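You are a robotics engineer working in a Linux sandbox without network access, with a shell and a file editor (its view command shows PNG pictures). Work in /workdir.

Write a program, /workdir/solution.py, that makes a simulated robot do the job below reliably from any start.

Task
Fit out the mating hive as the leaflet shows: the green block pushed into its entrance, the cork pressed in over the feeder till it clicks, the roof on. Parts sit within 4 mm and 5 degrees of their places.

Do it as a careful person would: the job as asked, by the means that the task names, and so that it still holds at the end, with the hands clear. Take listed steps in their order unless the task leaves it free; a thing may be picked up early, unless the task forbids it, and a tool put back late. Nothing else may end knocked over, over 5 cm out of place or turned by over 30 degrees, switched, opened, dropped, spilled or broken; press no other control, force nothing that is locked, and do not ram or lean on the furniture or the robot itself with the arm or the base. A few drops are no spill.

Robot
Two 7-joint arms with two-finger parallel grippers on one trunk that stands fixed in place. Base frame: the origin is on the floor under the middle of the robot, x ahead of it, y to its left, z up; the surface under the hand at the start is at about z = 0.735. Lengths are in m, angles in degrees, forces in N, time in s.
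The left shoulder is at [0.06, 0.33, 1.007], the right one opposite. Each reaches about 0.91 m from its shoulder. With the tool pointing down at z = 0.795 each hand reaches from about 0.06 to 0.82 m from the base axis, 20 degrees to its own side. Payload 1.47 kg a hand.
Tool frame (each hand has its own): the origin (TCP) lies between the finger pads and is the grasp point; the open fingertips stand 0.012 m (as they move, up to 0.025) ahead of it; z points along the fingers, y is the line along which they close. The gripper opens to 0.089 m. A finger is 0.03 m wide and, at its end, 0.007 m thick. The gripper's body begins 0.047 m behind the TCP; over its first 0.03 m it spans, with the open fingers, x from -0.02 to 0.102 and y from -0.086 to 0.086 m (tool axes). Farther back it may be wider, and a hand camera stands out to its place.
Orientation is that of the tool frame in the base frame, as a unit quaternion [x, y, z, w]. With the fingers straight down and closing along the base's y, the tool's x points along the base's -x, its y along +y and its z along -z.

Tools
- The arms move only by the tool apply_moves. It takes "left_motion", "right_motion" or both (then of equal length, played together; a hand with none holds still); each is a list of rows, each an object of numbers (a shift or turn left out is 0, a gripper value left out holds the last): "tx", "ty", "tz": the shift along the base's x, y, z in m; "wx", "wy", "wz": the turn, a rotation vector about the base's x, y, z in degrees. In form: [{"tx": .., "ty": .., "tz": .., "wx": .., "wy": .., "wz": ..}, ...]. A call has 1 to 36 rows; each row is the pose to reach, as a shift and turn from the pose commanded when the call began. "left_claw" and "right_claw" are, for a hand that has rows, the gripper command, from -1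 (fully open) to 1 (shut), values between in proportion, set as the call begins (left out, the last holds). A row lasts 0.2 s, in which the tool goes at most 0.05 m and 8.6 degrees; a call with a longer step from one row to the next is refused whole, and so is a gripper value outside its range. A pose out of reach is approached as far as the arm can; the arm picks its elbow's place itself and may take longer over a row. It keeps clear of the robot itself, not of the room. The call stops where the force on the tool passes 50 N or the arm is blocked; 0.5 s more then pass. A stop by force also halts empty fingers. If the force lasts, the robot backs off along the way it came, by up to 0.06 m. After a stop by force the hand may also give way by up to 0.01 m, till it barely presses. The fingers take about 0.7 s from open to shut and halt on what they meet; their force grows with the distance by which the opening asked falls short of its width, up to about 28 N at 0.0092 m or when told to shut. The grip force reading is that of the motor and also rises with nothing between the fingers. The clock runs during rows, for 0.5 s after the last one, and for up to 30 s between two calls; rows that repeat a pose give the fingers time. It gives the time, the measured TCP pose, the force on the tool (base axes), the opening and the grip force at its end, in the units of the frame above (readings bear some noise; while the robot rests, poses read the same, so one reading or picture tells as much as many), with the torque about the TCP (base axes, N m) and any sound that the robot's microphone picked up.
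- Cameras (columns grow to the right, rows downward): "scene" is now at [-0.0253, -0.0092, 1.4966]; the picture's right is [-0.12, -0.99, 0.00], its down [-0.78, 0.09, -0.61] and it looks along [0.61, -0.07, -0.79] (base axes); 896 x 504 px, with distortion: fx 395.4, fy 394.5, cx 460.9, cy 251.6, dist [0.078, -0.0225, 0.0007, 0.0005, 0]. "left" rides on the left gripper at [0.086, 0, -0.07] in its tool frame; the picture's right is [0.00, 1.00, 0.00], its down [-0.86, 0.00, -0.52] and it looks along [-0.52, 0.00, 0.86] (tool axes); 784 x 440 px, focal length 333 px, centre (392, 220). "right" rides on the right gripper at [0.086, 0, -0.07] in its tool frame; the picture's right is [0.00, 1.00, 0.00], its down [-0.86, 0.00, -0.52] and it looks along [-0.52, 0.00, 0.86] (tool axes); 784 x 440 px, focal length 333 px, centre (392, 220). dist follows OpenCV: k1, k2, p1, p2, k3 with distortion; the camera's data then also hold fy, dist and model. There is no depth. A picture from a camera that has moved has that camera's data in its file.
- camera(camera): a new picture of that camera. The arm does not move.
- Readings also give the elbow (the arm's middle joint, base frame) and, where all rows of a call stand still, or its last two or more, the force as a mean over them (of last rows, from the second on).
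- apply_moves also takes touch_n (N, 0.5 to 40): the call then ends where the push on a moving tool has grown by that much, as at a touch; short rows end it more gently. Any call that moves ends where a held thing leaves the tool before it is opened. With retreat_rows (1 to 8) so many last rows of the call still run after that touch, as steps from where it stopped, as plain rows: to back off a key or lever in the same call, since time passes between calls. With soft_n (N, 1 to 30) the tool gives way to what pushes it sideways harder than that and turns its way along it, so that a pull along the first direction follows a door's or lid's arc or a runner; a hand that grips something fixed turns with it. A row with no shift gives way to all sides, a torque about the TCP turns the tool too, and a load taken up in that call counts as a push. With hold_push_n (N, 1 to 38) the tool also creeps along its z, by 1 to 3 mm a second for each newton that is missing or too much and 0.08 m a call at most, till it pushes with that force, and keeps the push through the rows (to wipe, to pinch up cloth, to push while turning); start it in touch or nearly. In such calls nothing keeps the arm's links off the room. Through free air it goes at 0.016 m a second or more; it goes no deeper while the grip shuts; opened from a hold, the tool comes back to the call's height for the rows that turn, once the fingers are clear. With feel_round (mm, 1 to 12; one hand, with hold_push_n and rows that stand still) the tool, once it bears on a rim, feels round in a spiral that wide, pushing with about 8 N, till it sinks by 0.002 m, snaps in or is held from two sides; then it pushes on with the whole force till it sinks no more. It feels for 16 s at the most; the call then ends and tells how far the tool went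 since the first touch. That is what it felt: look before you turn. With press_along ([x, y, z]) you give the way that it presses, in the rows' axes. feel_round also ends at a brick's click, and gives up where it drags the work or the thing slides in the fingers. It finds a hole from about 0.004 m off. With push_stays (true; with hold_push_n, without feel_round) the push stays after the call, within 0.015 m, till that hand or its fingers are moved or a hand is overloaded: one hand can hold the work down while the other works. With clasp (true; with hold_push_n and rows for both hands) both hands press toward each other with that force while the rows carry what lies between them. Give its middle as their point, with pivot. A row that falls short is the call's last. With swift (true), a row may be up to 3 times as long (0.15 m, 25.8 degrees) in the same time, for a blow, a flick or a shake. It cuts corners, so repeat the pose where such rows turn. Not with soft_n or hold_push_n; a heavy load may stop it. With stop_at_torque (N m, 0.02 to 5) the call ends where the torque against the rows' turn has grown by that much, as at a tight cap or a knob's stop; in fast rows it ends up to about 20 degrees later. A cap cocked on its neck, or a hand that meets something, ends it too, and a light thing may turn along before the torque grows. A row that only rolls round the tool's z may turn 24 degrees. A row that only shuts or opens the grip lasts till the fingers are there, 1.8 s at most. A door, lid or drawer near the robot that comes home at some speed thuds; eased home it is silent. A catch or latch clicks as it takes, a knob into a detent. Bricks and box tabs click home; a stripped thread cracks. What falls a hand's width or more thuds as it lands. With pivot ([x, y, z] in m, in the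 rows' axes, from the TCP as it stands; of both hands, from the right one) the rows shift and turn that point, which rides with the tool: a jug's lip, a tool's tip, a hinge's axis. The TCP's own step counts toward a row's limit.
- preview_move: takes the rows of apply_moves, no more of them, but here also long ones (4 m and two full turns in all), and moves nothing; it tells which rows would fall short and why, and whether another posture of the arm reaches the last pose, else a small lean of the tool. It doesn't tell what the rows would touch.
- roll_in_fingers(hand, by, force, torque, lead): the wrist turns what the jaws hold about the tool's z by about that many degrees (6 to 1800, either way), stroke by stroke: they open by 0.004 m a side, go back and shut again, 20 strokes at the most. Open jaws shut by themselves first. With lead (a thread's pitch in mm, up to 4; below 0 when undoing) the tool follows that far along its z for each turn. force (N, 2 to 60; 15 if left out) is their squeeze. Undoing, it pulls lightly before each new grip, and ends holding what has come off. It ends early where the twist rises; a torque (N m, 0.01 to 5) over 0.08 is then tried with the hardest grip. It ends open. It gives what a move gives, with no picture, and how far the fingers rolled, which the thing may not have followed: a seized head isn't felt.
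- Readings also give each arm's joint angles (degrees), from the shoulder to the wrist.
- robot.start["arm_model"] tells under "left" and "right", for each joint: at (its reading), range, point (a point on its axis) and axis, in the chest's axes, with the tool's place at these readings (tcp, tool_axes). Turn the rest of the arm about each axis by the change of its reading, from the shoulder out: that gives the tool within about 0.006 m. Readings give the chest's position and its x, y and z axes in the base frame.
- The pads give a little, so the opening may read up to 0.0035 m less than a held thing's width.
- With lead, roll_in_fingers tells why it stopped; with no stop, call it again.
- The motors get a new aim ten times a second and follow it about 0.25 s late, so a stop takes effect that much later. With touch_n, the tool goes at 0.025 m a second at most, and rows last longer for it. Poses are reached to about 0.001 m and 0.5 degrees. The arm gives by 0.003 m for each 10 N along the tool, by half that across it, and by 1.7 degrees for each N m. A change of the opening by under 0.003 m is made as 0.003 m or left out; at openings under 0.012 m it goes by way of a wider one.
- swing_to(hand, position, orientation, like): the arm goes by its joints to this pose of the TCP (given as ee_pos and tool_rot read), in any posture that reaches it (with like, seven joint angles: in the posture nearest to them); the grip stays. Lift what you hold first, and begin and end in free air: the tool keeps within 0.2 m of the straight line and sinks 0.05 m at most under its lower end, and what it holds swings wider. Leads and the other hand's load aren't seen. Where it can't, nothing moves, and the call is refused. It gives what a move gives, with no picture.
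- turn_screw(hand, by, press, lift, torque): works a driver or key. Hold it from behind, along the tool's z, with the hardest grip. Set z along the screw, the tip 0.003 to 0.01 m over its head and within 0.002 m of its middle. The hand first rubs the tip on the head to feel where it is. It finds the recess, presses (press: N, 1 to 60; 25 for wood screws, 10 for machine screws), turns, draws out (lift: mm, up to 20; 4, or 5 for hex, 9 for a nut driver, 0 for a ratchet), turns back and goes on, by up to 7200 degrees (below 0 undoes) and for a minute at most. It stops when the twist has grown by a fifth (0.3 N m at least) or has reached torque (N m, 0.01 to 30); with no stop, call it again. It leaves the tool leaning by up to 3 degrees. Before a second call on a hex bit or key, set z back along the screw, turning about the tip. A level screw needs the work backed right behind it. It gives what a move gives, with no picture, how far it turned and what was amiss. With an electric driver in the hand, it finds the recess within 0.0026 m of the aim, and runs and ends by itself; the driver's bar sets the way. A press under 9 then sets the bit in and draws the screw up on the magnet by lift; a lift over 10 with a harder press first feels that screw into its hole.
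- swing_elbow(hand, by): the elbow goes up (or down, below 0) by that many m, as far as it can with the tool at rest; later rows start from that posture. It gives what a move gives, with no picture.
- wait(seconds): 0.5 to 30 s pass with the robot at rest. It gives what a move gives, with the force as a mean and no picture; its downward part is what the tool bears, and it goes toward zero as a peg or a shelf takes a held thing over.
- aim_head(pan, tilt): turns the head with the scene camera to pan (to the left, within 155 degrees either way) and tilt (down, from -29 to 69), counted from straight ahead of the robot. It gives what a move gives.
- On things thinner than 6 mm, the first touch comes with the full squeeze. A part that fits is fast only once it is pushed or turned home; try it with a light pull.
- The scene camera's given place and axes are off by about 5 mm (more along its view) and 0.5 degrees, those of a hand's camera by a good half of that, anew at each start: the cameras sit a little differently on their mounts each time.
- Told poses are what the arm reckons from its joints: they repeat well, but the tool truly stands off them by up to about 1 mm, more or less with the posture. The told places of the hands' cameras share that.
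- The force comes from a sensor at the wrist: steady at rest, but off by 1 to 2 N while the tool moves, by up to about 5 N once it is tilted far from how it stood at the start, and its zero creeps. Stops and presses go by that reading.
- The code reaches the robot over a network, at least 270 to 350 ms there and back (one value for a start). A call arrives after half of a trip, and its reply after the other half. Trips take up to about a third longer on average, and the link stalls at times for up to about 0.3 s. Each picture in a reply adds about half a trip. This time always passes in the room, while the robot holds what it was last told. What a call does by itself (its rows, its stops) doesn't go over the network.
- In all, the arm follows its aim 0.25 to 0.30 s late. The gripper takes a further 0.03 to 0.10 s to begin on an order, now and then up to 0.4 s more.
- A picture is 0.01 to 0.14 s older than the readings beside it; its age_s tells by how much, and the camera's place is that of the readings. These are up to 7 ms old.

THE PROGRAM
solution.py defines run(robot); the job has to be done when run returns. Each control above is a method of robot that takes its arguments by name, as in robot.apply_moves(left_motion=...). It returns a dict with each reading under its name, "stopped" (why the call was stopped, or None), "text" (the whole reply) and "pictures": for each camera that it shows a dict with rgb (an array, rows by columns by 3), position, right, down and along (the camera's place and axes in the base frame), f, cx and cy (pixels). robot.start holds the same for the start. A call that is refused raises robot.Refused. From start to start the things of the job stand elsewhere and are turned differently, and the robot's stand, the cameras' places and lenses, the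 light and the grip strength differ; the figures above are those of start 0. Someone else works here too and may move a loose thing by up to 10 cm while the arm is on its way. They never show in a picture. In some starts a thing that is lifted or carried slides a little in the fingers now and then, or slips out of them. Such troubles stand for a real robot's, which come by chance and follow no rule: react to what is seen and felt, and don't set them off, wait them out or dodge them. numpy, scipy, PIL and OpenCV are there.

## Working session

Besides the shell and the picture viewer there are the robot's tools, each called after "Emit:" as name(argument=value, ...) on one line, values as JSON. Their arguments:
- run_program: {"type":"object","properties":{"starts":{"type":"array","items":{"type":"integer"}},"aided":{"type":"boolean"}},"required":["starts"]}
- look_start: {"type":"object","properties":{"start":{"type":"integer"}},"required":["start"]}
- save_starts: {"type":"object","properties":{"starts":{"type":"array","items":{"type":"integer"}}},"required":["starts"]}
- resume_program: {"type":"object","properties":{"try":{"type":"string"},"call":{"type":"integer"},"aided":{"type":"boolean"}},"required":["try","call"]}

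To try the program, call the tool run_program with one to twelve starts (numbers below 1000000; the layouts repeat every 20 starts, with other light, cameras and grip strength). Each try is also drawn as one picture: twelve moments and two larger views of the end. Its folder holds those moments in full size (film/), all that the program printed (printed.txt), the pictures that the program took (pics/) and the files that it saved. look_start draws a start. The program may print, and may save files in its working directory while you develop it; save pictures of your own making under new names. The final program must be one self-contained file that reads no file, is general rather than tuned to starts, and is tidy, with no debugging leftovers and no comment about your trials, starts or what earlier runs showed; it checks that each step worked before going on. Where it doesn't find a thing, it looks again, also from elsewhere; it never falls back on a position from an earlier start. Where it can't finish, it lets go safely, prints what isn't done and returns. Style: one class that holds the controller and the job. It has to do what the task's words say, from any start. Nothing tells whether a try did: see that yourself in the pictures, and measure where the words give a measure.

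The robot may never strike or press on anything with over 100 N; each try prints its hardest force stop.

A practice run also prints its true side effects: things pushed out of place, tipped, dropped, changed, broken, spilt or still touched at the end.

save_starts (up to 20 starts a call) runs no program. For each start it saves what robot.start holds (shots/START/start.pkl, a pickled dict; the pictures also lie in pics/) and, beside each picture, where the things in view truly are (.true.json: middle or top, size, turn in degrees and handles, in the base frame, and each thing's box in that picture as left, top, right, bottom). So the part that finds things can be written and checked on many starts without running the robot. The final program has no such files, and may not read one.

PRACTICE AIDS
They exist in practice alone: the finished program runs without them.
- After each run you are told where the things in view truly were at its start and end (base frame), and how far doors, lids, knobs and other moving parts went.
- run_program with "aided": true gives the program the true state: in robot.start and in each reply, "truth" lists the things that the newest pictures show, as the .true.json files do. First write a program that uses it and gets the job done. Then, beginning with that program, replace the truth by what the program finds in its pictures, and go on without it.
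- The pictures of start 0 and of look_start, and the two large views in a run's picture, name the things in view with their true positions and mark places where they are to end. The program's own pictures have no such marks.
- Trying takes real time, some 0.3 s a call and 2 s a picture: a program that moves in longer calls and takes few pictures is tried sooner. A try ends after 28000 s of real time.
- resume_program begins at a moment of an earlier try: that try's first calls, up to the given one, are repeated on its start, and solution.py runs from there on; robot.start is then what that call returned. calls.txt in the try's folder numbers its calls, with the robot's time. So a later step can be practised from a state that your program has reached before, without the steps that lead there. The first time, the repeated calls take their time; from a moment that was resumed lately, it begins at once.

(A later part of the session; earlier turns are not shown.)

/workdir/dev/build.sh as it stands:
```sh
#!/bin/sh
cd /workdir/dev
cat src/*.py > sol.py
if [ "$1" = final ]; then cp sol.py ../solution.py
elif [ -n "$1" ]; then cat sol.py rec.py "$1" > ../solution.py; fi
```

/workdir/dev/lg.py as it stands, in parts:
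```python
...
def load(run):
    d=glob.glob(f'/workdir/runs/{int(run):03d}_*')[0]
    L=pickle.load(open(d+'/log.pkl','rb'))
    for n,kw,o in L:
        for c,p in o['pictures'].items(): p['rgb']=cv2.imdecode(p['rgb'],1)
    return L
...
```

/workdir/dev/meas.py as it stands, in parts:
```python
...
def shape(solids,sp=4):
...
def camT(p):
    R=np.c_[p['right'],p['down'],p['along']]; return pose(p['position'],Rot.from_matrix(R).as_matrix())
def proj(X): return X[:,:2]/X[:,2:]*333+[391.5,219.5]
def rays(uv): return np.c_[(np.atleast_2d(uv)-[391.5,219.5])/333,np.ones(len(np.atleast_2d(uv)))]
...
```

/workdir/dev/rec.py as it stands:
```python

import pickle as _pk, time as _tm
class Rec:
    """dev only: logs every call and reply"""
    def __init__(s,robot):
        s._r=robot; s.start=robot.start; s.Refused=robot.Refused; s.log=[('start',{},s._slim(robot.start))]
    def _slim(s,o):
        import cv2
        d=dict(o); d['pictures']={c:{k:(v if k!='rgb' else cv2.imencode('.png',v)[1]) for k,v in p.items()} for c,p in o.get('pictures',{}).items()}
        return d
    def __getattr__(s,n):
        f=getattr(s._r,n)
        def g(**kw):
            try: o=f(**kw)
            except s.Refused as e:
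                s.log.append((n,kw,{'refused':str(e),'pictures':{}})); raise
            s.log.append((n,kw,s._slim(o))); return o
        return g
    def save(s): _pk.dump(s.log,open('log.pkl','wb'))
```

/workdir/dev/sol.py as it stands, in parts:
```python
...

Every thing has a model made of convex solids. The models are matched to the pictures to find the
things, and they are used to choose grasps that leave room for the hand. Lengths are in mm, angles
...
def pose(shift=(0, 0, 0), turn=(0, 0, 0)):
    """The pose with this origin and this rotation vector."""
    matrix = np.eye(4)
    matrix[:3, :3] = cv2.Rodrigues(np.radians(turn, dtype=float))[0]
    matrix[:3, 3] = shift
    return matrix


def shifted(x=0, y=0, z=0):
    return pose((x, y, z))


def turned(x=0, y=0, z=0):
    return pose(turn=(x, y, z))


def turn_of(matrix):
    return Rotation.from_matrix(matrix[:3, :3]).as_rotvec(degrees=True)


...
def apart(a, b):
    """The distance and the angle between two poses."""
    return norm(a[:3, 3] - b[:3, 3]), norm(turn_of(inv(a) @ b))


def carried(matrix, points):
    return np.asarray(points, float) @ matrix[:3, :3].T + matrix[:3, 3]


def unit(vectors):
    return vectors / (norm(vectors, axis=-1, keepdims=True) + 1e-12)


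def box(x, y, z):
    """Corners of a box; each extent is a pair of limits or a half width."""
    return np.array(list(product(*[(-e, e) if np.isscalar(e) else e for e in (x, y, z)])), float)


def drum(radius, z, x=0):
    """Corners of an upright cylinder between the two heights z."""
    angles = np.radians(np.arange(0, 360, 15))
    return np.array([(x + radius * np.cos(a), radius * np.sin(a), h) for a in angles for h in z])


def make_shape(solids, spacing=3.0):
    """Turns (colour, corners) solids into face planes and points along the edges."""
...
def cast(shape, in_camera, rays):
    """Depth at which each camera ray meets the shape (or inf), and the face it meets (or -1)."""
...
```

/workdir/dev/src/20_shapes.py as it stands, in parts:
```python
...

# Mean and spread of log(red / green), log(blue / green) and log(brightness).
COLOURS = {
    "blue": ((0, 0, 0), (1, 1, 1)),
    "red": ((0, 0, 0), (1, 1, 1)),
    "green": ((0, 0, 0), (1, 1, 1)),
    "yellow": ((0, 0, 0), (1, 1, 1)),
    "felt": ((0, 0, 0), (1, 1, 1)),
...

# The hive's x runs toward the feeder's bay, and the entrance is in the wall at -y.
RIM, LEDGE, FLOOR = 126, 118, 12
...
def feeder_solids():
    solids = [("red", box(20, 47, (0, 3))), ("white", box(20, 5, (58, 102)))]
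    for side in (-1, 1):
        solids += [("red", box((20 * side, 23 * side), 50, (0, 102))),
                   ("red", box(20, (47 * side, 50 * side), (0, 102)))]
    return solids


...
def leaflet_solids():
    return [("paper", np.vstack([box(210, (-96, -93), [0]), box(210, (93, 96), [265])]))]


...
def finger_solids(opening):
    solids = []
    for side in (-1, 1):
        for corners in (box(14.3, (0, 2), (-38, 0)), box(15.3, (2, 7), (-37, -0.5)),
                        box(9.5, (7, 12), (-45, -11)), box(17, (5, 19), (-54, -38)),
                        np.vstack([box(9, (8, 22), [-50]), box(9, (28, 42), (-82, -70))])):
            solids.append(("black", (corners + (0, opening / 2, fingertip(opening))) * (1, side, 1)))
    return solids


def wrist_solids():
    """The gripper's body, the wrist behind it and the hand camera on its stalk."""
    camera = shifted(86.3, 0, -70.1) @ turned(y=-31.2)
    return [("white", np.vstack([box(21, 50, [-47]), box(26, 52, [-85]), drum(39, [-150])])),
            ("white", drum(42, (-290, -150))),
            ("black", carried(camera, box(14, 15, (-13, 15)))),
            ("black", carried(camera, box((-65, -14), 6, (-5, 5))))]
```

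View /workdir/pics/a.png

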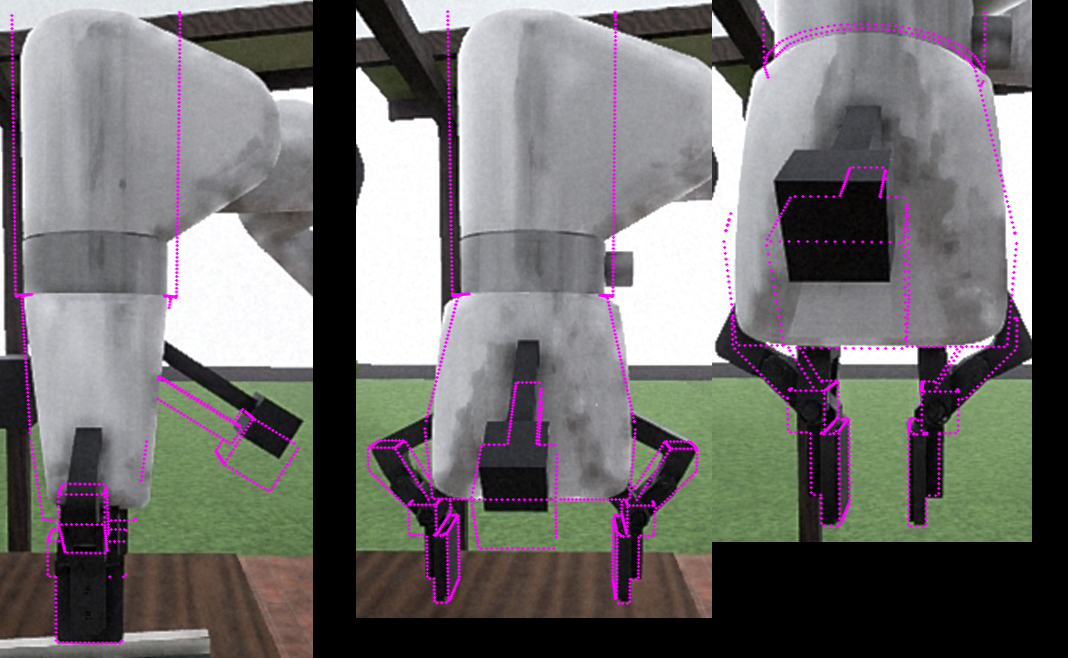

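```bash
cd /workdir/dev; python3 - <<'E'
s=open('src/20_shapes.py').read()
s=s.replace('''box(21, 50, [-47]), box(26, 52, [-85]), drum(39, [-150])''','''box(20, 50, [-47]), box(25, 52, [-85]), drum(37, [-150])''').replace('drum(42, (-290, -150))','drum(39, (-290, -150))')
s=s.replace('box(14, 15, (-13, 15))','box(14, 14, (-25, 1))').replace('box((-65, -14), 6, (-5, 5))','box((-65, -14), 5, (-22, -11))')
s=s.replace('''(box(14.3, (0, 2), (-38, 0)), box(15.3, (2, 7), (-37, -0.5)),
                        box(9.5, (7, 12), (-45, -11)), box(17, (5, 19), (-54, -38)),''','''(box(15.2, (0.4, 2), (-38, -0.5)), box(16.3, (2, 6.9), (-37, -2.7)),
                        box(10.8, (6.9, 12), (-45, -11)), box(17, (5, 19), (-54, -38)),''')
open('src/20_shapes.py','w').write(s)
E
./build.sh
cat > tr.py <<'E'
import json,pickle,numpy as np
from sol import *
def truthposes(things):
    P={};n=0
    for t in things:
        c=np.array(t['centre'])*1000;k=t['name']
        T=pose((c[0],c[1],t['foot_top_z'][0]*1000),(0,0,t['yaw']))
        if k=='hive box':P['hive']=T@shifted(y=20)
        elif k=='wax frame':P[f'frame {n+1}']=T@shifted(z=96);n+=1
        elif k=='queen excluder':P['excluder']=T@shifted(z=103)
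        else:P[{'feeder tub':'feeder','entrance block':'block','crown board':'board','hive roof':'roof','cork':'cork','hive leaflet':'leaflet'}.get(k,k)]=T
    return P
def shot(i):
    T={}
    for c in ['scene','left','right']:
        for t in json.load(open(f'/workdir/shots/{i}/pics/000_{c}.true.json'))['things']: T[(t['name'],tuple(t['centre']))]=t
    P=truthposes(T.values());P['rack']=P['excluder']@shifted(-109,0,-113)
    return pickle.load(open(f'/workdir/shots/{i}/start.pkl','rb')),P
E
cat > c1.py <<'E'
from tr import *
import sol
SH={k:make_shape(getattr(sol,k+'_solids')()) for k in 'hive frame excluder rack feeder block board cork roof leaflet'.split()}
names=list(COLOURS);out=[]
for i in range(20):
    d,P=shot(i)
    for c in('left','right'):
        p=d['pictures'][c];T=np.eye(4);T[:3,:3]=np.c_[p['right'],p['down'],p['along']];T[:3,3]=p['position']*1000
        v,u=np.mgrid[0:440:2,0:784:2];rays=np.c_[(u.ravel()-391.5)/333,(v.ravel()-219.5)/333,np.ones(u.size)]
        w=rays@T[:3,:3].T;D=(735-T[2,3])/w[:,2];X=T[:3,3]+w*D[:,None]
        lab=np.where((abs(X[:,0]-P['rack'][0,3])<230)&(abs(X[:,1]+200)<550),names.index('table'),-1);up=np.ones(len(lab));D=D+1
        for k,Q in P.items():
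            s=SH[k.split()[0]];dd,f=cast(s,inv(T)@Q,rays);m=dd<D;D[m]=dd[m];lab[m]=s.colours[f[m]];up[m]=s.normals[f[m],2]
        lab=lab.reshape(u.shape);up=up.reshape(u.shape);lab[(v>260)&(abs(abs(u-392)-200)<120)]=-1
        im=cv2.GaussianBlur(p['rgb'].astype(np.float32),(0,0),0.8)[::2,::2]
        for j,n in enumerate(names):
            for top in(0,1):
                m=cv2.erode(((lab==j)&((up>.5)==top)).astype(np.uint8),np.ones((3,3)))>0
                if m.sum()>8: out.append((i,c,n,top,im[m]))
pickle.dump(out,open('c1.pkl','wb'))
F=lambda x:np.c_[np.log((x[:,0]+8)/(x[:,1]+8)),np.log((x[:,2]+8)/(x[:,1]+8)),np.log(x.max(1)+8)]
for n in names:
    for top in(1,0):
        M=np.array([np.median(F(x),0) for i,c,k,t,x in out if k==n and t==top])
        if len(M):
            S=np.median([1.48*np.median(abs(F(x)-np.median(F(x),0)),0) for i,c,k,t,x in out if k==n and t==top],0)
            print(n.ljust(7),top,len(M),'mean',M.mean(0).round(2),'sd',M.std(0).round(2),'min',M.min(0).round(2),'max',M.max(0).round(2),'within',S.round(2))
E
time python3 c1.py
```

```text
blue    1 39 mean [-0.17  0.12  5.38] sd [0.06 0.06 0.17] min [-0.35  0.    4.75] max [-0.03  0.25  5.57] within [0.02 0.02 0.04]
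blue    0 40 mean [-0.27  0.25  5.11] sd [0.04 0.04 0.17] min [-0.36  0.15  4.8 ] max [-0.18  0.31  5.47] within [0.02 0.04 0.18]
red     1 12 mean [0.69 0.02 3.72] sd [0.14 0.04 0.37] min [ 0.52 -0.07  2.94] max [1.05 0.12 4.33] within [0.11 0.04 0.23]
red     0 35 mean [ 1.08 -0.14  4.75] sd [0.18 0.05 0.29] min [ 0.25 -0.23  3.79] max [ 1.3  -0.02  5.23] within [0.07 0.04 0.21]
green   1 36 mean [-0.5  -0.27  5.04] sd [0.04 0.04 0.18] min [-0.59 -0.34  4.59] max [-0.39 -0.17  5.33] within [0.02 0.01 0.04]
green   0 18 mean [-0.49 -0.31  4.18] sd [0.1  0.06 0.34] min [-0.61 -0.41  3.52] max [-0.25 -0.23  4.7 ] within [0.05 0.03 0.19]
yellow  1 32 mean [ 0.11 -0.82  5.15] sd [0.03 0.05 0.13] min [ 0.05 -0.89  4.9 ] max [ 0.19 -0.68  5.44] within [0.01 0.03 0.11]
yellow  0 7 mean [ 0.18 -0.73  4.43] sd [0.04 0.25 0.61] min [ 0.13 -0.94  3.43] max [ 0.26 -0.21  5.14] within [0.02 0.08 0.2 ]
felt    1 25 mean [-0.19  0.    4.68] sd [0.04 0.03 0.15] min [-0.28 -0.05  4.38] max [-0.12  0.08  5.07] within [0.01 0.01 0.06]
pine    1 40 mean [ 0.11 -0.22  5.33] sd [0.03 0.04 0.1 ] min [ 0.03 -0.28  5.11] max [ 0.17 -0.1   5.54] within [0.01 0.02 0.05]
pine    0 40 mean [ 0.2  -0.3   4.67] sd [0.05 0.04 0.29] min [ 0.01 -0.38  3.64] max [ 0.3 -0.2  5.2] within [0.03 0.04 0.26]
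ply     1 39 mean [ 0.14 -0.24  4.79] sd [0.06 0.08 0.18] min [-0.15 -0.31  4.32] max [0.22 0.2  5.19] within [0.02 0.02 0.23]
ply     0 39 mean [ 0.15 -0.24  4.81] sd [0.06 0.11 0.31] min [-0.05 -0.35  3.56] max [0.24 0.17 5.2 ] within [0.02 0.03 0.15]
beech   1 40 mean [ 0.27 -0.26  4.74] sd [0.04 0.03 0.17] min [ 0.18 -0.32  4.39] max [ 0.35 -0.18  5.13] within [0.04 0.04 0.42]
beech   0 40 mean [ 0.28 -0.27  4.59] sd [0.03 0.03 0.22] min [ 0.19 -0.31  4.  ] max [ 0.36 -0.19  5.05] within [0.03 0.03 0.32]
cork    1 31 mean [ 0.18 -0.26  5.28] sd [0.04 0.04 0.14] min [ 0.1  -0.33  4.99] max [ 0.25 -0.17  5.57] within [0.01 0.01 0.02]
cork    0 12 mean [ 0.25 -0.27  4.84] sd [0.03 0.04 0.24] min [ 0.21 -0.33  4.38] max [ 0.32 -0.17  5.15] within [0.01 0.01 0.17]
wax     0 36 mean [ 0.3  -0.69  4.34] sd [0.04 0.13 0.23] min [ 0.17 -0.89  3.97] max [ 0.41 -0.41  5.04] within [0.02 0.1  0.16]
steel   1 2 mean [ 0.1  -0.05  4.92] sd [0.13 0.11 0.4 ] min [-0.03 -0.16  4.52] max [0.23 0.06 5.33] within [0.01 0.02 0.1 ]
steel   0 39 mean [0.02 0.05 4.39] sd [0.09 0.08 0.33] min [-0.14 -0.1   3.81] max [0.21 0.17 4.95] within [0.04 0.04 0.37]
white   1 34 mean [0.01 0.   5.44] sd [0.08 0.02 0.22] min [-0.1  -0.06  4.32] max [0.46 0.06 5.57] within [0.   0.   0.02]
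white   0 31 mean [0.03 0.01 4.73] sd [0.15 0.04 0.29] min [-0.11 -0.08  4.15] max [0.71 0.08 5.36] within [0.01 0.01 0.25]
paper   1 20 mean [-0.02  0.02  5.22] sd [0.03 0.02 0.14] min [-0.11 -0.02  5.01] max [0.03 0.05 5.55] within [0.01 0.01 0.13]
hole    1 22 mean [ 0.19 -0.1   3.86] sd [0.05 0.05 0.24] min [ 0.11 -0.23  3.52] max [0.3  0.02 4.38] within [0.03 0.05 0.23]
table   1 40 mean [ 0.2  -0.09  4.55] sd [0.03 0.03 0.18] min [ 0.12 -0.16  4.21] max [ 0.27 -0.01  5.  ] within [0.03 0.04 0.19]
real	0m12.107s
user	0m22.952s
sys	0m0.636s
```

```bash
cd /workdir/dev; cat > c2.py <<'E'
import pickle,numpy as np
out=pickle.load(open('c1.pkl','rb'))
def F(x):
    l=np.log((x+12)/(275-x));return np.c_[l[:,0]-l[:,1],l[:,2]-l[:,1],l.mean(1)]
tab={(i,c):np.median(F(x),0) for i,c,k,t,x in out if k=='table'};t0=np.mean(list(tab.values()),0);print(t0,np.std(list(tab.values()),0))
print(sorted((round(float(v[2]),2),k) for k,v in tab.items())[::13])
for n in dict.fromkeys(o[2] for o in out):
    for top in(1,0):
        X=[F(x)-tab[i,c]+t0 for i,c,k,t,x in out if k==n and t==top]
        if len(X)>3:
            M=np.array([np.median(x,0) for x in X]);A=np.vstack([x[np.random.randint(len(x),size=200)] for x in X])
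            print(n.ljust(7),top,'med',np.median(M,0).round(2),'sd',(1.48*np.median(abs(M-np.median(M,0)),0)).round(2),'p8',np.percentile(A,8,0).round(2),'p92',np.percentile(A,92,0).round(2))
E
python3 c2.py
```

```text
[ 0.28174654 -0.12315284 -0.8531486 ] [0.05101187 0.03986999 0.24901795]
[(-1.24, (1, 'right')), (-0.98, (11, 'right')), (-0.79, (13, 'right')), (-0.19, (0, 'right'))]
blue    1 med [-0.5   0.52  0.95] sd [0.12 0.15 0.28] p8 [-0.71  0.05 -0.53] p92 [-0.05  0.86  1.47]
blue    0 med [-0.45  0.53 -0.1 ] sd [0.06 0.08 0.25] p8 [-0.57  0.38 -1.35] p92 [-0.31  0.65  0.39]
red     1 med [ 0.71  0.01 -2.11] sd [0.12 0.02 0.28] p8 [ 0.42 -0.06 -2.6 ] p92 [ 1.17  0.07 -0.68]
red     0 med [ 1.47 -0.15 -1.3 ] sd [0.19 0.06 0.37] p8 [ 0.83 -0.22 -2.21] p92 [ 1.8  -0.04 -0.63]
green   1 med [-0.89 -0.54 -0.22] sd [0.12 0.05 0.18] p8 [-1.12 -0.63 -0.78] p92 [-0.65 -0.4   0.02]
green   0 med [-0.61 -0.39 -1.52] sd [0.14 0.08 0.41] p8 [-0.76 -0.47 -2.17] p92 [-0.16 -0.24 -0.72]
yellow  1 med [ 0.28 -1.29 -0.08] sd [0.02 0.09 0.17] p8 [ 0.22 -1.54 -0.69] p92 [ 0.33 -1.01  0.21]
yellow  0 med [ 0.25 -1.1  -1.19] sd [0.01 0.15 0.5 ] p8 [ 0.2  -1.33 -2.05] p92 [ 0.29 -0.16  0.01]
pine    1 med [ 0.37 -0.55  0.67] sd [0.07 0.05 0.16] p8 [ 0.29 -0.67  0.05] p92 [ 0.47 -0.45  1.  ]
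pine    0 med [ 0.31 -0.42 -0.83] sd [0.02 0.02 0.34] p8 [ 0.23 -0.5  -2.07] p92 [ 0.37 -0.28  0.18]
ply     1 med [ 0.24 -0.36 -0.54] sd [0.02 0.02 0.22] p8 [ 0.11 -0.45 -1.2 ] p92 [ 0.3  -0.13  0.01]
ply     0 med [ 0.29 -0.41 -0.47] sd [0.04 0.05 0.21] p8 [-0.04 -0.51 -1.52] p92 [0.36 0.1  0.07]
beech   1 med [ 0.42 -0.36 -0.73] sd [0.02 0.02 0.1 ] p8 [ 0.33 -0.43 -1.61] p92 [ 0.53 -0.27  0.07]
beech   0 med [ 0.4  -0.35 -0.95] sd [0.02 0.03 0.16] p8 [ 0.32 -0.41 -1.89] p92 [ 0.49 -0.24 -0.33]
cork    1 med [ 0.55 -0.52  0.38] sd [0.09 0.07 0.32] p8 [ 0.36 -0.64 -0.34] p92 [ 0.65 -0.38  0.79]
cork    0 med [ 0.43 -0.41 -0.67] sd [0.07 0.06 0.29] p8 [ 0.31 -0.49 -1.35] p92 [ 0.53 -0.19 -0.03]
wax     0 med [ 0.38 -0.74 -1.46] sd [0.02 0.15 0.26] p8 [ 0.31 -0.96 -1.92] p92 [ 0.44 -0.44 -0.91]
steel   0 med [ 0.02  0.05 -0.94] sd [0.14 0.17 0.5 ] p8 [-0.12 -0.16 -1.8 ] p92 [0.22 0.24 0.14]
white   1 med [-0.02  0.01  1.64] sd [0.07 0.11 0.43] p8 [-0.15 -0.13  0.33] p92 [0.2  0.18 2.25]
white   0 med [-0.02  0.03 -0.3 ] sd [0.02 0.02 0.43] p8 [-0.08 -0.06 -1.51] p92 [0.33 0.08 0.58]
table   1 med [ 0.28 -0.12 -0.85] sd [0. 0. 0.] p8 [ 0.21 -0.19 -1.3 ] p92 [ 0.37 -0.06 -0.53]
felt    1 med [-0.27 -0.01 -0.52] sd [0.03 0.01 0.08] p8 [-0.36 -0.03 -0.86] p92 [-0.22  0.02 -0.32]
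hole    1 med [ 0.22 -0.11 -1.75] sd [0.02 0.03 0.14] p8 [ 0.17 -0.35 -2.15] p92 [ 0.28 -0.04 -0.98]
paper   1 med [-0.04  0.04  0.68] sd [0.05 0.04 0.31] p8 [-0.21 -0.13 -0.82] p92 [0.08 0.21 1.27]
```

```bash
cd /workdir/dev; python3 - <<'E'
import re
s=open('src/20_shapes.py').read()
a=s.index('# Mean and spread');b=s.index("# The hive's x")
s=s[:a]+'''# Mean and spread of each colour's tint: red over green, blue over green and lightness (see tint_of).
COLOURS = {
    "blue": ((-0.47, 0.55, 0.0), (0.16, 0.17, 1.2)),
    "red": ((1.35, -0.12, -1.2), (0.32, 0.15, 0.8)),
    "green": ((-0.8, -0.5, -0.6), (0.2, 0.11, 0.8)),
    "yellow": ((0.27, -1.28, -0.3), (0.1, 0.2, 0.7)),
    "felt": ((-0.27, -0.01, -0.6), (0.07, 0.06, 0.45)),
    "pine": ((0.35, -0.52, 0.2), (0.09, 0.1, 0.8)),
    "ply": ((0.26, -0.38, -0.55), (0.08, 0.09, 0.7)),
    "beech": ((0.43, -0.36, -0.6), (0.08, 0.06, 0.7)),
    "cork": ((0.49, -0.48, 0.0), (0.1, 0.09, 0.7)),
    "wax": ((0.38, -0.8, -1.3), (0.1, 0.2, 0.6)),
    "steel": ((-0.05, 0.12, -0.1), (0.08, 0.1, 0.9)),
    "white": ((-0.02, 0.02, 0.7), (0.1, 0.1, 0.9)),
    "black": ((0.0, 0.05, -1.6), (0.08, 0.08, 0.45)),
    "hole": ((0.3, -0.15, -1.9), (0.25, 0.15, 0.5)),
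    "table": ((0.28, -0.12, -0.85), (0.08, 0.06, 0.4)),
}
COLOUR_MEANS, COLOUR_SPREADS = np.transpose(list(COLOURS.values()), (1, 0, 2))

'''+s[b:]
s=s.replace('("paper",','("white",')
open('src/20_shapes.py','w').write(s)
E
cat > src/30_vision.py <<'E'
# ---------------------------------------------------------------- vision

def tint_of(rgb):
    level = np.log((np.clip(rgb, 0, 255) + 12) / (275 - np.clip(rgb, 0, 255)))
    return np.stack([level[..., 0] - level[..., 1], level[..., 2] - level[..., 1], level.mean(-1)], -1)


def likeness(tint, colour):
    """From 0 to 1: how well a tint suits a colour, given by name or by index."""
    index = list(COLOURS).index(colour) if isinstance(colour, str) else colour
    distance = np.sum(((tint - COLOUR_MEANS[index]) / COLOUR_SPREADS[index]) ** 2, -1)
    return 1 / (1 + (distance / 6) ** 3)


def make_view(picture):
    """A picture as a pinhole view. `hiders` lists the (shape, pose) pairs that ride with the camera."""
    where = np.eye(4)
    axes = np.column_stack([picture["right"], picture["down"], picture["along"]])
    where[:3, :3], where[:3, 3] = Rotation.from_matrix(axes).as_matrix(), 1000 * np.array(picture["position"])
    focal = np.array([picture["f"], picture.get("fy", picture["f"])])
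    centre = np.array([picture["cx"], picture["cy"]]) - 0.5
    rgb = np.asarray(picture["rgb"], np.float32)
    if picture.get("dist") is not None:
        lens = np.array([[focal[0], 0, centre[0]], [0, focal[1], centre[1]], [0, 0, 1]])
        rgb = cv2.undistort(rgb, lens, np.array(picture["dist"], float))
    return Record(told=where, pose=where, focal=focal, centre=centre, rgb=cv2.GaussianBlur(rgb, (0, 0), 0.6),
                  size=np.array(rgb.shape[1::-1]), cast=np.zeros(3), hiders=[])


def project(view, points):
    return points[..., :2] / np.maximum(points[..., 2:], 1) * view.focal + view.centre


def rays_through(view, pixels):
    return np.column_stack([(pixels - view.centre) / view.focal, np.ones(len(pixels))])


def on_level(view, pixels, height):
    """Where the rays through these pixels come down to a height."""
    rays = rays_through(view, pixels) @ view.pose[:3, :3].T
    return view.pose[:3, 3] + rays * (height - view.pose[2, 3]) / np.minimum(rays[:, 2:], -1e-3)


def inside(view, pixels, border=0):
    return np.all((pixels >= border) & (pixels <= view.size - 1 - border), axis=-1)


def sample(view, pixels):
    return cv2.remap(view.rgb, pixels.astype(np.float32), None, cv2.INTER_CUBIC, borderMode=cv2.BORDER_REPLICATE)


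def pixel_grid(low, high, step):
    return np.stack(np.meshgrid(*[np.arange(a, b + step / 2, step) for a, b in zip(low, high)]), -1)


def colour_cast(view, table):
    """By how much this camera's tints are off, judged by the wood of the table."""
    pixels = pixel_grid((0, 0), view.size - 1, 4)
    tint = tint_of(sample(view, pixels)).reshape(-1, 3)
    spots = on_level(view, pixels.reshape(-1, 2), table)
    off = tint[np.all(np.abs(spots[:, :2] - (480, -150)) < (220, 550), axis=1)] - COLOURS["table"][0]
    return np.median(off[np.all(np.abs(off) < (0.22, 0.17, 1.0), axis=1)], axis=0)


def depth_of(view, hiders, pixels):
    """Depth of the nearest of the (shape, pose) pairs at each pixel."""
    rays, to_camera = rays_through(view, pixels), inv(view.pose)
    depths = [cast(shape, to_camera @ where, rays)[0] for shape, where in hiders]
    return np.min(depths + [np.full(len(pixels), np.inf)], axis=0)


def expected_edges(view, shape, in_camera, hiders):
    """The edge points of a shape that should show plainly, with the faces on their two sides."""
    points = carried(in_camera, shape.points)
    index = np.flatnonzero((points[:, 2] > 20) & inside(view, project(view, points), 5))
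    pixels, depth = project(view, points[index]), points[index, 2]
    along = unit(project(view, points[index] + 0.1 * shape.tangents[index] @ in_camera[:3, :3].T) - pixels)
    across = along[:, ::-1] * (-1, 1)
    hits = [cast(shape, in_camera, rays_through(view, pixels + step * across)) for step in (-1.5, -0.03, 0.03, 1.5)]
    faces = np.array([face for _, face in hits])
    colours, normals = np.where(faces < 0, -1, shape.colours[faces]), shape.normals[faces]
    same = (colours[1:] == colours[:-1]) & ((faces[1:] < 0) | (np.sum(normals[1:] * normals[:-1], -1) > 0.6))
    upward = normals @ (view.pose @ in_camera)[2, :3]
    lighter = upward[3] - upward[0]
    plain = (same[0] & same[2] & (faces[1] != faces[2]) & (np.minimum(hits[1][0], hits[2][0]) > depth - 1)
             & ((colours[0] != colours[3]) | (np.abs(lighter) > 0.5)))
    for step in (-3, 3):
        plain[plain] = depth_of(view, hiders, (pixels + step * across)[plain]) > depth[plain] - 2
    return Record(points=shape.points[index[plain]], pixels=pixels[plain], along=along[plain],
                  across=across[plain], colours=colours[[0, 3]][:, plain], lighter=lighter[plain])


def find_edges(view, shape, in_camera, hiders, reach):
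    """Looks up to `reach` pixels across each expected edge for a step between the right colours."""
    edges = expected_edges(view, shape, in_camera, hiders)
    edges.strength = np.zeros(len(edges.pixels))
    if not len(edges.pixels):
        return edges
    steps = np.arange(-reach - 2.5, reach + 2.6, 0.5)
    line = edges.pixels[:, None] + steps[:, None] * edges.across[:, None]
    rgb = np.mean([sample(view, line + k * edges.along[:, None]) for k in (-1.5, -0.5, 0.5, 1.5)], axis=0)
    tint = tint_of(rgb) - view.cast
    before, after, steps = tint[:, :-8], tint[:, 8:], steps[4:-4]
    slope = norm(rgb[:, 5:-3] - rgb[:, 3:-5] + (rgb[:, 6:-2] - rgb[:, 2:-6]) / 2, axis=2) / 2
    first, second = edges.colours[:, :, None]
    suits = (np.where(first < 0, 1 - 0.7 * likeness(before, second), likeness(before, first))
             * np.where(second < 0, 1 - 0.7 * likeness(after, first), likeness(after, second))
             * ((first != second) | ((after - before)[..., 2] * edges.lighter[:, None] > 0)))
    peak = np.pad((slope[:, 1:-1] >= slope[:, 2:]) & (slope[:, 1:-1] > slope[:, :-2]), ((0, 0), (1, 1)))
    strength = peak * np.clip((slope - 3) / (slope + 12), 0, 1) * suits ** 0.4
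    best = np.clip((strength * np.exp(-0.4 * (steps / reach) ** 2)).argmax(1), 1, len(steps) - 2)
    rows = np.arange(len(best))
    left, top, right = (slope[rows, best + k] for k in (-1, 0, 1))
    offset = steps[best] + 0.25 * np.clip((left - right) / (left - 2 * top + right - 1e-9), -1, 1)
    edges.pixels = edges.pixels + offset[:, None] * edges.across
    edges.strength = strength[rows, best]
    return edges


def unknown(start, spread):
    """A pose to be fitted; `spread` tells how far it may shift along and turn about its own axes."""
    return Record(start=start, pose=start, spread=np.array(spread, float))


def chained(links):
    matrix = np.eye(4)
    for link in links:
        matrix = matrix @ getattr(link, "pose", link)
    return matrix


def edge_errors(unknowns, view, chain, edges):
    """The edges' errors in pixels, and how these change with the unknown poses."""
    points = carried(chained(chain), edges.points)
    errors = np.sum((project(view, points) - edges.pixels) * edges.across, axis=1)
    pull = edges.across * view.focal / points[:, 2:]
    pull = np.column_stack([pull, -np.sum(pull * points[:, :2], axis=1) / points[:, 2]])
    slopes = np.zeros((len(points), 6 * len(unknowns)))
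    for (slot, item), (place, link) in product(enumerate(unknowns), enumerate(chain, 1)):
        if link is item:
            local = pull @ chained(chain[:place])[:3, :3]
            lever = carried(chained(chain[place:]), edges.points)
            slopes[:, 6 * slot:6 * slot + 6] = np.hstack([local, np.radians(np.cross(lever, local))])
    return errors, slopes


def adjust(unknowns, sightings, reaches=(8, 4, 2, 2)):
    """Moves the unknown poses till the models lie on the pictures' edges.

    A sighting is (view, shape, chain, hiders); the product of its chain of poses and unknowns is
    the shape's pose in the camera. Gives, for each, the share and the number of edge points met.
    """
    stiffness = np.concatenate([item.spread for item in unknowns]) ** -2.0
    for reach in reaches:
        found = [find_edges(view, shape, chained(chain), hiders, reach) for view, shape, chain, hiders in sightings]
        for scale in reach * np.array([0.8, 0.5, 0.35, 0.25, 0.25]):
            drift = [inv(item.start) @ item.pose for item in unknowns]
            gradient = stiffness * np.concatenate([np.r_[d[:3, 3], turn_of(d)] for d in drift])
            curvature, met = np.diag(stiffness), []
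            for (view, _, chain, _), edges in zip(sightings, found):
                errors, slopes = edge_errors(unknowns, view, chain, edges)
                weights = 2 * edges.strength ** 2 / (1 + (errors / scale) ** 2) ** 2
                curvature += slopes.T @ (slopes * weights[:, None])
                gradient += slopes.T @ (errors * weights)
                met.append((np.abs(errors) < 1) & (edges.strength > 0.15))
            steps = -np.linalg.solve(curvature, gradient).reshape(-1, 6)
            doubts = np.sqrt(np.diag(inv(curvature))).reshape(-1, 6)
            for item, step, doubt in zip(unknowns, steps, doubts):
                item.pose, item.doubt = item.pose @ pose(step[:3], step[3:]), doubt
    return [Record(share=m.sum() / max(len(m), 1), count=int(m.sum()), expected=len(m)) for m in met]


def colour_match(view, shape, where, hiders):
    """How well the picture has the shape's colours where it should show (0 to 1), and how much of it shows."""
    in_camera = inv(view.pose) @ where
    corners = np.clip(project(view, carried(in_camera, shape.corners)), -view.size / 2, 1.5 * view.size)
    pixels = pixel_grid(corners.min(0), corners.max(0), max(np.ptp(corners, axis=0).max() / 45, 0.5)).reshape(-1, 2)
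    depth, face = cast(shape, in_camera, rays_through(view, pixels))
    shows = (face >= 0) & inside(view, pixels) & (depth < depth_of(view, hiders, pixels) + 1)
    if shows.sum() < 10:
        return 0.0, 0.0
    tint = tint_of(sample(view, pixels[None, shows]))[0] - view.cast
    return likeness(tint, shape.colours[face[shows]]).mean(), shows.sum() / np.sum(face >= 0)


def patches(view, colour, hiders):
    """Middles of the patches of a colour that known things don't account for, the largest first."""
    pixels = pixel_grid((0, 0), view.size - 2, 2)
    mask = likeness(tint_of(sample(view, pixels)) - view.cast, colour) > 0.5
    known = np.zeros(mask.shape, np.uint8)
    known[mask] = np.isfinite(depth_of(view, hiders, pixels[mask]))
    mask = (mask & (cv2.dilate(known, np.ones((3, 3))) == 0)).astype(np.uint8)
    mask = cv2.morphologyEx(mask, cv2.MORPH_OPEN, np.ones((2, 2)))
    _, _, stats, middles = cv2.connectedComponentsWithStats(cv2.morphologyEx(mask, cv2.MORPH_CLOSE, np.ones((5, 5))))
    areas = 4 * stats[1:, cv2.CC_STAT_AREA]
    return [(2 * middles[1 + k], areas[k]) for k in np.argsort(-areas)]


def guesses(view, shape, colour, rest, level, hiders, yaws):
    """Rough poses on a level at which the shape, lying as `rest`, covers patches of its colour."""
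    middle, results, tried = carried(rest, shape.middle), [], []
    for pixel, area in patches(view, colour, hiders):
        spot = on_level(view, pixel[None], level + middle[2])[0]
        size = norm(shape.high - shape.low) / 2
        radius = size * view.focal[0] / carried(inv(view.pose), spot)[2]
        if area < 0.02 * radius ** 2 or norm(spot[:2]) > 1100 or any(norm(spot - s) < size / 2 for s in tried):
            continue
        tried.append(spot)
        step = radius / 15
        window = pixel_grid(pixel - 19 * step, pixel + 19 * step, step)
        field = pixel_grid(pixel - 31 * step, pixel + 31 * step, step)
        tint = tint_of(sample(view, field)) - view.cast
        free = inside(view, field) & np.isinf(depth_of(view, hiders, field.reshape(-1, 2))).reshape(field.shape[:2])
        gains = {c: ((likeness(tint, c) - 0.5) * free).astype(np.float32) for c in set(shape.colours)}
        rays = rays_through(view, window.reshape(-1, 2))
        for yaw in yaws:
            lying = turned(z=yaw) @ pose(-middle)
            face = cast(shape, inv(view.pose) @ pose(spot) @ lying @ rest, rays)[1].reshape(window.shape[:2])
            drawn = np.where(face < 0, -1, shape.colours[face])
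            score = sum(cv2.matchTemplate(gain, (drawn == c).astype(np.float32), cv2.TM_CCORR)
                        for c, gain in gains.items())
            _, best, _, corner = cv2.minMaxLoc(score)
            moved = on_level(view, (pixel + (np.array(corner) - 12) * step)[None], spot[2])[0]
            results.append((best, pose(moved) @ lying))
        if len(tried) == 5:
            break
    chosen = []
    for score, where in sorted(results, key=lambda result: -result[0]):
        if score > 0 and all(np.any(np.greater(apart(where, other), (30, 25))) for other in chosen):
            chosen.append(where)
    return chosen[:4]


E
./build.sh
cat > t1.py <<'E'
from tr import *
import sol,time,lg,sys
np.set_printoptions(suppress=True,linewidth=170,precision=2)
SH={k:make_shape(getattr(sol,k+'_solids')(),sp) for k,sp in dict(hive=4,frame=3,excluder=2,full_rack=6,feeder=3,block=2,board=3,cork=2,roof=5,leaflet=10).items()}
NOM=shifted(86.3,0,-70.1)@turned(y=-31.17)@turned(z=90)
FING=make_shape(finger_solids(88.8)); PADS=make_shape([s for k,s in enumerate(finger_solids(88.8)) if k%5<3],1.0)
KN=make_shape([s for k,s in enumerate(finger_solids(88.8)) if k%5>=3])
def calib(v):
    m=unknown(inv(NOM),(3,3,3,.4,.4,.4))
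    for reaches in ((22,16),(10,5),(3,2)):
        r=adjust([m],[(v,PADS,[m],[(KN,v.pose@m.pose)])],reaches)
    return inv(NOM)@inv(m.pose),r,m.doubt
if __name__=='__main__':
    L=lg.load(3);M,ML=pickle.load(open('m5.pkl','rb'))
    for ids,m in(((3,5,7,9,11,13,15,17,19,22,25),M),((41,43,45,47,49,51,53,56,58),ML)):
        print('ref',m[:3,3]*1000,turn_of(m))
        for i in ids:
            v=make_view(list(L[i][2]['pictures'].values())[0]);v.cast=colour_cast(v,735)
            e,r,d=calib(v);print(i,v.cast,e[:3,3],turn_of(e),round(r[0].share,2),r[0].count)
        print(d)
E
time python3 t1.py
```

```text
ref [ 2.4   1.25 -5.24] [-0.1   0.15  0.35]
3 [-0.13  0.01 -0.28] [ 2.22  1.42 -5.31] [-0.01  0.21  0.21] 0.55 271
5 [-0.13  0.01 -0.26] [ 2.32  1.51 -5.33] [0.02 0.17 0.22] 0.71 210
7 [-0.14 -0.   -0.23] [ 2.31  1.42 -5.29] [-0.01  0.16  0.2 ] 0.69 206
9 [-0.14  0.02 -0.23] [ 2.18  1.37 -5.29] [-0.04  0.23  0.18] 0.67 328
11 [-0.14  0.01 -0.23] [ 2.36  1.51 -5.38] [0.04 0.17 0.23] 0.72 213
13 [-0.13  0.01 -0.21] [ 2.2   1.4  -5.33] [-0.04  0.22  0.19] 0.64 311
15 [-0.14  0.01 -0.28] [ 2.22  1.4  -5.33] [-0.04  0.2   0.18] 0.59 289
17 [-0.14  0.02 -0.33] [ 2.22  1.5  -5.34] [0.01 0.21 0.19] 0.66 197
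19 [-0.14  0.02 -0.43] [ 2.08  1.46 -5.36] [-0.    0.27  0.19] 0.73 216
22 [-0.14  0.03 -0.21] [ 2.36  1.45 -5.31] [-0.01  0.16  0.22] 0.7 208
25 [-0.14  0.02 -0.23] [ 3.23  0.92 -4.02] [0.16 0.19 1.01] 0.73 196
[0.07 0.08 0.1  0.17 0.26 0.18]
ref [-0.14  1.28 -0.82] [ 0.2   0.05 -0.15]
41 [ 0.02 -0.07 -0.24] [-0.34  1.12 -1.39] [ 0.09  0.09 -0.02] 0.58 272
43 [ 0.03 -0.07 -0.15] [-0.22  1.12 -1.38] [ 0.09  0.02 -0.01] 0.71 197
45 [ 0.02 -0.07 -0.2 ] [-0.27  1.05 -1.37] [ 0.06  0.03 -0.03] 0.72 201
47 [ 0.01 -0.07 -0.22] [-0.12  1.22 -1.46] [ 0.16 -0.    0.05] 0.66 311
49 [ 0.04 -0.08 -0.13] [-0.13  1.13 -1.36] [0.13 0.   0.03] 0.69 193
51 [ 0.04 -0.08 -0.15] [-0.68  2.86 -4.42] [ 0.2  -0.68 -1.49] 0.51 154
53 [ 0.04 -0.08 -0.07] [-0.25  1.22 -1.44] [ 0.15  0.03 -0.04] 0.69 179
56 [ 0.05 -0.08 -0.06] [-0.23  0.99 -1.42] [ 0.02  0.02 -0.01] 0.67 186
58 [ 0.04 -0.08 -0.14] [-0.22  1.09 -1.38] [ 0.09  0.03 -0.01] 0.71 198
[0.07 0.1  0.11 0.17 0.26 0.2 ]
real	0m2.147s
user	0m2.089s
sys	0m0.175s
```

```bash
cd /workdir/dev; cat > t2.py <<'E'
from t1 import *
FLAT=(30,30,.3,.05,.05,10)
for i in map(int,sys.argv[1:]):
    d,P=shot(i);P['full_rack']=P['rack']
    for c in('left','right','scene'):
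        v=make_view(d['pictures'][c]);v.cast=colour_cast(v,735);hid=[];t0=time.time()
        if c!='scene':
            e,r,_=calib(v);v.pose=v.told@e;hid=[(FING,v.told@inv(NOM))]
        line=f'{i} {c[0]} '
        for k,col,sym in(('hive','blue',360),('full_rack','pine',360),('board','pine',360),('roof','felt',180),('feeder','red',180),('leaflet','white',360),('block','green',360),('cork','cork',1)):
            best=None
            for g in guesses(v,SH[k],col,np.eye(4),735,hid,range(0,sym,10)):
                u=unknown(g,FLAT);r=adjust([u],[(v,SH[k],[inv(v.pose),u],hid)],(10,6,3,2))[0]
                cm,vis=colour_match(v,SH[k],u.pose,hid)
                if best is None or r.share*cm*vis**.3>best[0]: best=(r.share*cm*vis**.3,r.share,cm,vis,u.pose)
            if best and k in P:
                dist,ang=apart(best[4],P[k]);ang=0 if sym==1 else min(ang,abs(sym-ang))
                line+=f'| {k[:4]} {"!" if dist>20 or ang>10 else ""}{dist:.0f},{ang:.0f} {best[1]*100:.0f}/{best[2]*100:.0f}/{best[3]*100:.0f} '
            if best and best[1]*best[2]>.3: hid=hid+[(SH[k],best[4])]
        print(line,'%.0fs'%(time.time()-t0))
E
export OMP_NUM_THREADS=1 OPENBLAS_NUM_THREADS=1; python3 t2.py 0 1 2 5 > /tmp/o1 & python3 t2.py 9 14 16 19 > /tmp/o2; wait; cat /tmp/o1 /tmp/o2
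```

```text
0 l | hive 2,0 85/87/85 | full 1,0 69/63/95 | boar !50,165 17/67/30 | roof !826,17 38/79/36 | feed 1,0 96/70/100 | bloc 1,0 86/78/100 | cork !198,0 19/79/100  3s
0 r | hive 1,1 75/69/100 | full 3,0 47/60/84 | boar 2,0 96/64/100 | roof 2,0 99/78/87 | feed !665,81 0/0/0 | bloc 3,4 78/72/45 | cork !357,0 37/91/100  3s
0 s | hive 10,1 51/71/100 | full 8,0 65/75/100 | boar 9,0 88/93/100 | roof 10,0 82/83/100 | feed 7,0 86/85/100 | bloc 8,1 75/85/100 | cork 8,0 77/80/100  4s
1 l | hive 2,1 75/87/98 | full 2,0 72/81/100 | boar 2,0 85/98/99 | roof 4,0 85/94/39 | feed 1,0 83/77/100 | leaf 3,4 52/81/45 | bloc 2,0 70/79/100 | cork 1,0 74/83/100  4s
1 r | hive 1,0 84/89/100 | full 1,0 77/84/83 | boar 0,0 98/98/41 | roof 1,0 83/97/100 | feed 1,0 87/81/83 | leaf 6,0 85/81/34 | bloc 4,1 52/71/45 | cork 1,0 82/88/100  5s
1 s | hive 11,0 69/76/100 | full 11,0 67/76/100 | boar 9,1 92/97/100 | roof 10,1 98/95/100 | feed 10,2 97/89/100 | leaf !226,11 39/87/100 | bloc 10,0 59/67/100 | cork 10,0 75/72/100  4s
2 l | hive 1,1 68/88/96 | full 1,0 65/82/100 | boar 1,0 75/96/100 | roof !868,72 38/75/77 | feed 1,0 79/80/100 | bloc 1,1 87/93/100 | cork 1,0 66/66/100  4s
2 r | hive 3,0 82/85/100 | full 3,0 77/81/71 | boar 2,0 96/87/77 | roof 3,0 84/96/98 | bloc 3,1 87/83/94 | cork 3,0 65/78/100  4s
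2 s | hive 6,1 65/77/100 | full 2,0 63/75/100 | boar 5,0 98/98/100 | roof 9,0 96/96/100 | feed 2,0 81/86/100 | bloc 3,1 74/88/100 | cork 5,0 71/54/100  4s
5 l | hive 2,1 86/84/97 | full 2,0 68/72/100 | boar 1,0 97/95/49 | roof !489,5 31/62/43 | feed 1,0 83/73/65 | leaf !309,179 58/87/83 | bloc 1,0 90/89/100 | cork 2,0 70/77/100  4s
5 r | hive 1,0 72/87/100 | full 2,0 74/85/66 | boar !2,180 100/99/11 | roof 2,0 91/97/100 | feed !29,80 88/97/10 | leaf 8,4 44/81/47 | bloc 2,0 80/89/100  3s
5 s | hive 2,0 70/81/100 | full 4,0 70/76/100 | boar 1,0 88/72/100 | roof 1,0 96/95/100 | feed 3,0 83/69/100 | leaf !324,2 37/91/100 | bloc 2,0 89/86/100 | cork !266,0 36/50/100  4s
9 l | hive 2,0 88/92/27 | full 2,0 70/80/100 | boar !734,114 45/73/2 | roof !219,73 17/61/40 | feed 1,0 86/92/18 | leaf !249,151 23/80/55 | bloc 1,0 79/89/92 | cork !660,0 46/58/97  3s
9 r | hive 2,0 79/88/100 | full 5,0 72/84/92 | boar 3,1 100/98/42 | roof 3,1 97/95/91 | feed 11,0 63/80/12 | leaf 8,0 93/80/44 | bloc 4,1 95/93/100 | cork 5,0 66/90/100  4s
9 s | hive 15,0 70/81/100 | full 15,0 67/80/100 | boar 15,0 88/96/100 | roof 17,0 76/72/96 | feed 15,0 79/84/100 | leaf !258,15 49/88/100 | bloc !13,168 41/84/100 | cork 14,0 82/87/100  4s
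14 l | hive 4,0 80/84/100 | full 3,0 73/74/100 | boar 4,0 83/92/100 | roof !905,40 12/73/87 | feed 2,0 96/92/100 | leaf 4,1 74/76/43 | bloc 3,0 98/92/100 | cork 4,0 56/67/100  5s
14 r | hive 1,0 62/86/100 | full 2,0 72/83/77 | boar 1,0 96/97/56 | roof 1,0 91/97/96 | leaf 3,1 83/82/41 | bloc 2,1 71/85/100 | cork 2,0 62/69/98  3s
14 s | hive 5,0 72/78/100 | full 4,0 70/72/100 | boar 5,0 89/82/100 | roof 7,0 94/88/100 | feed 1,0 87/90/100 | leaf !300,8 47/63/100 | bloc 3,0 92/85/100 | cork 5,0 56/61/100  4s
16 l | hive 3,0 82/87/87 | full 3,0 72/77/100 | boar 3,0 87/96/100 | roof !793,12 39/75/82 | feed 2,0 90/84/100 | bloc 2,0 96/87/99 | cork 2,0 71/82/100  4s
16 r | hive 1,0 79/83/100 | full 1,0 73/82/89 | boar 1,0 98/98/100 | roof 2,0 99/97/97 | feed 2,0 83/84/60 | bloc 2,1 82/74/100 | cork 1,0 77/88/100  5s
16 s | hive 15,0 49/65/100 | full 18,0 65/77/100 | boar 14,0 84/98/100 | roof 14,0 96/95/100 | feed 17,1 93/86/100 | bloc 19,0 47/73/65 | cork 16,0 89/75/100  3s
19 l | hive 3,0 82/72/69 | full 1,0 74/72/100 | boar 3,1 98/91/29 | roof !824,72 39/73/59 | feed 1,0 68/69/100 | leaf !411,176 86/87/17 | bloc 2,1 81/76/82 | cork 3,0 57/69/100  4s
19 r | hive 2,0 85/89/100 | full 2,0 80/82/87 | boar 2,0 100/98/38 | roof 1,0 97/95/86 | feed 3,1 100/90/24 | leaf 4,0 76/74/46 | bloc 2,1 96/89/69 | cork 1,0 71/66/47  4s
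19 s | hive 6,0 71/81/100 | full 5,0 69/80/100 | boar 4,0 92/95/100 | roof 5,0 97/93/100 | feed 5,0 94/88/100 | leaf !525,13 41/87/100 | bloc 4,1 72/86/100 | cork 5,0 85/63/100  4s
```

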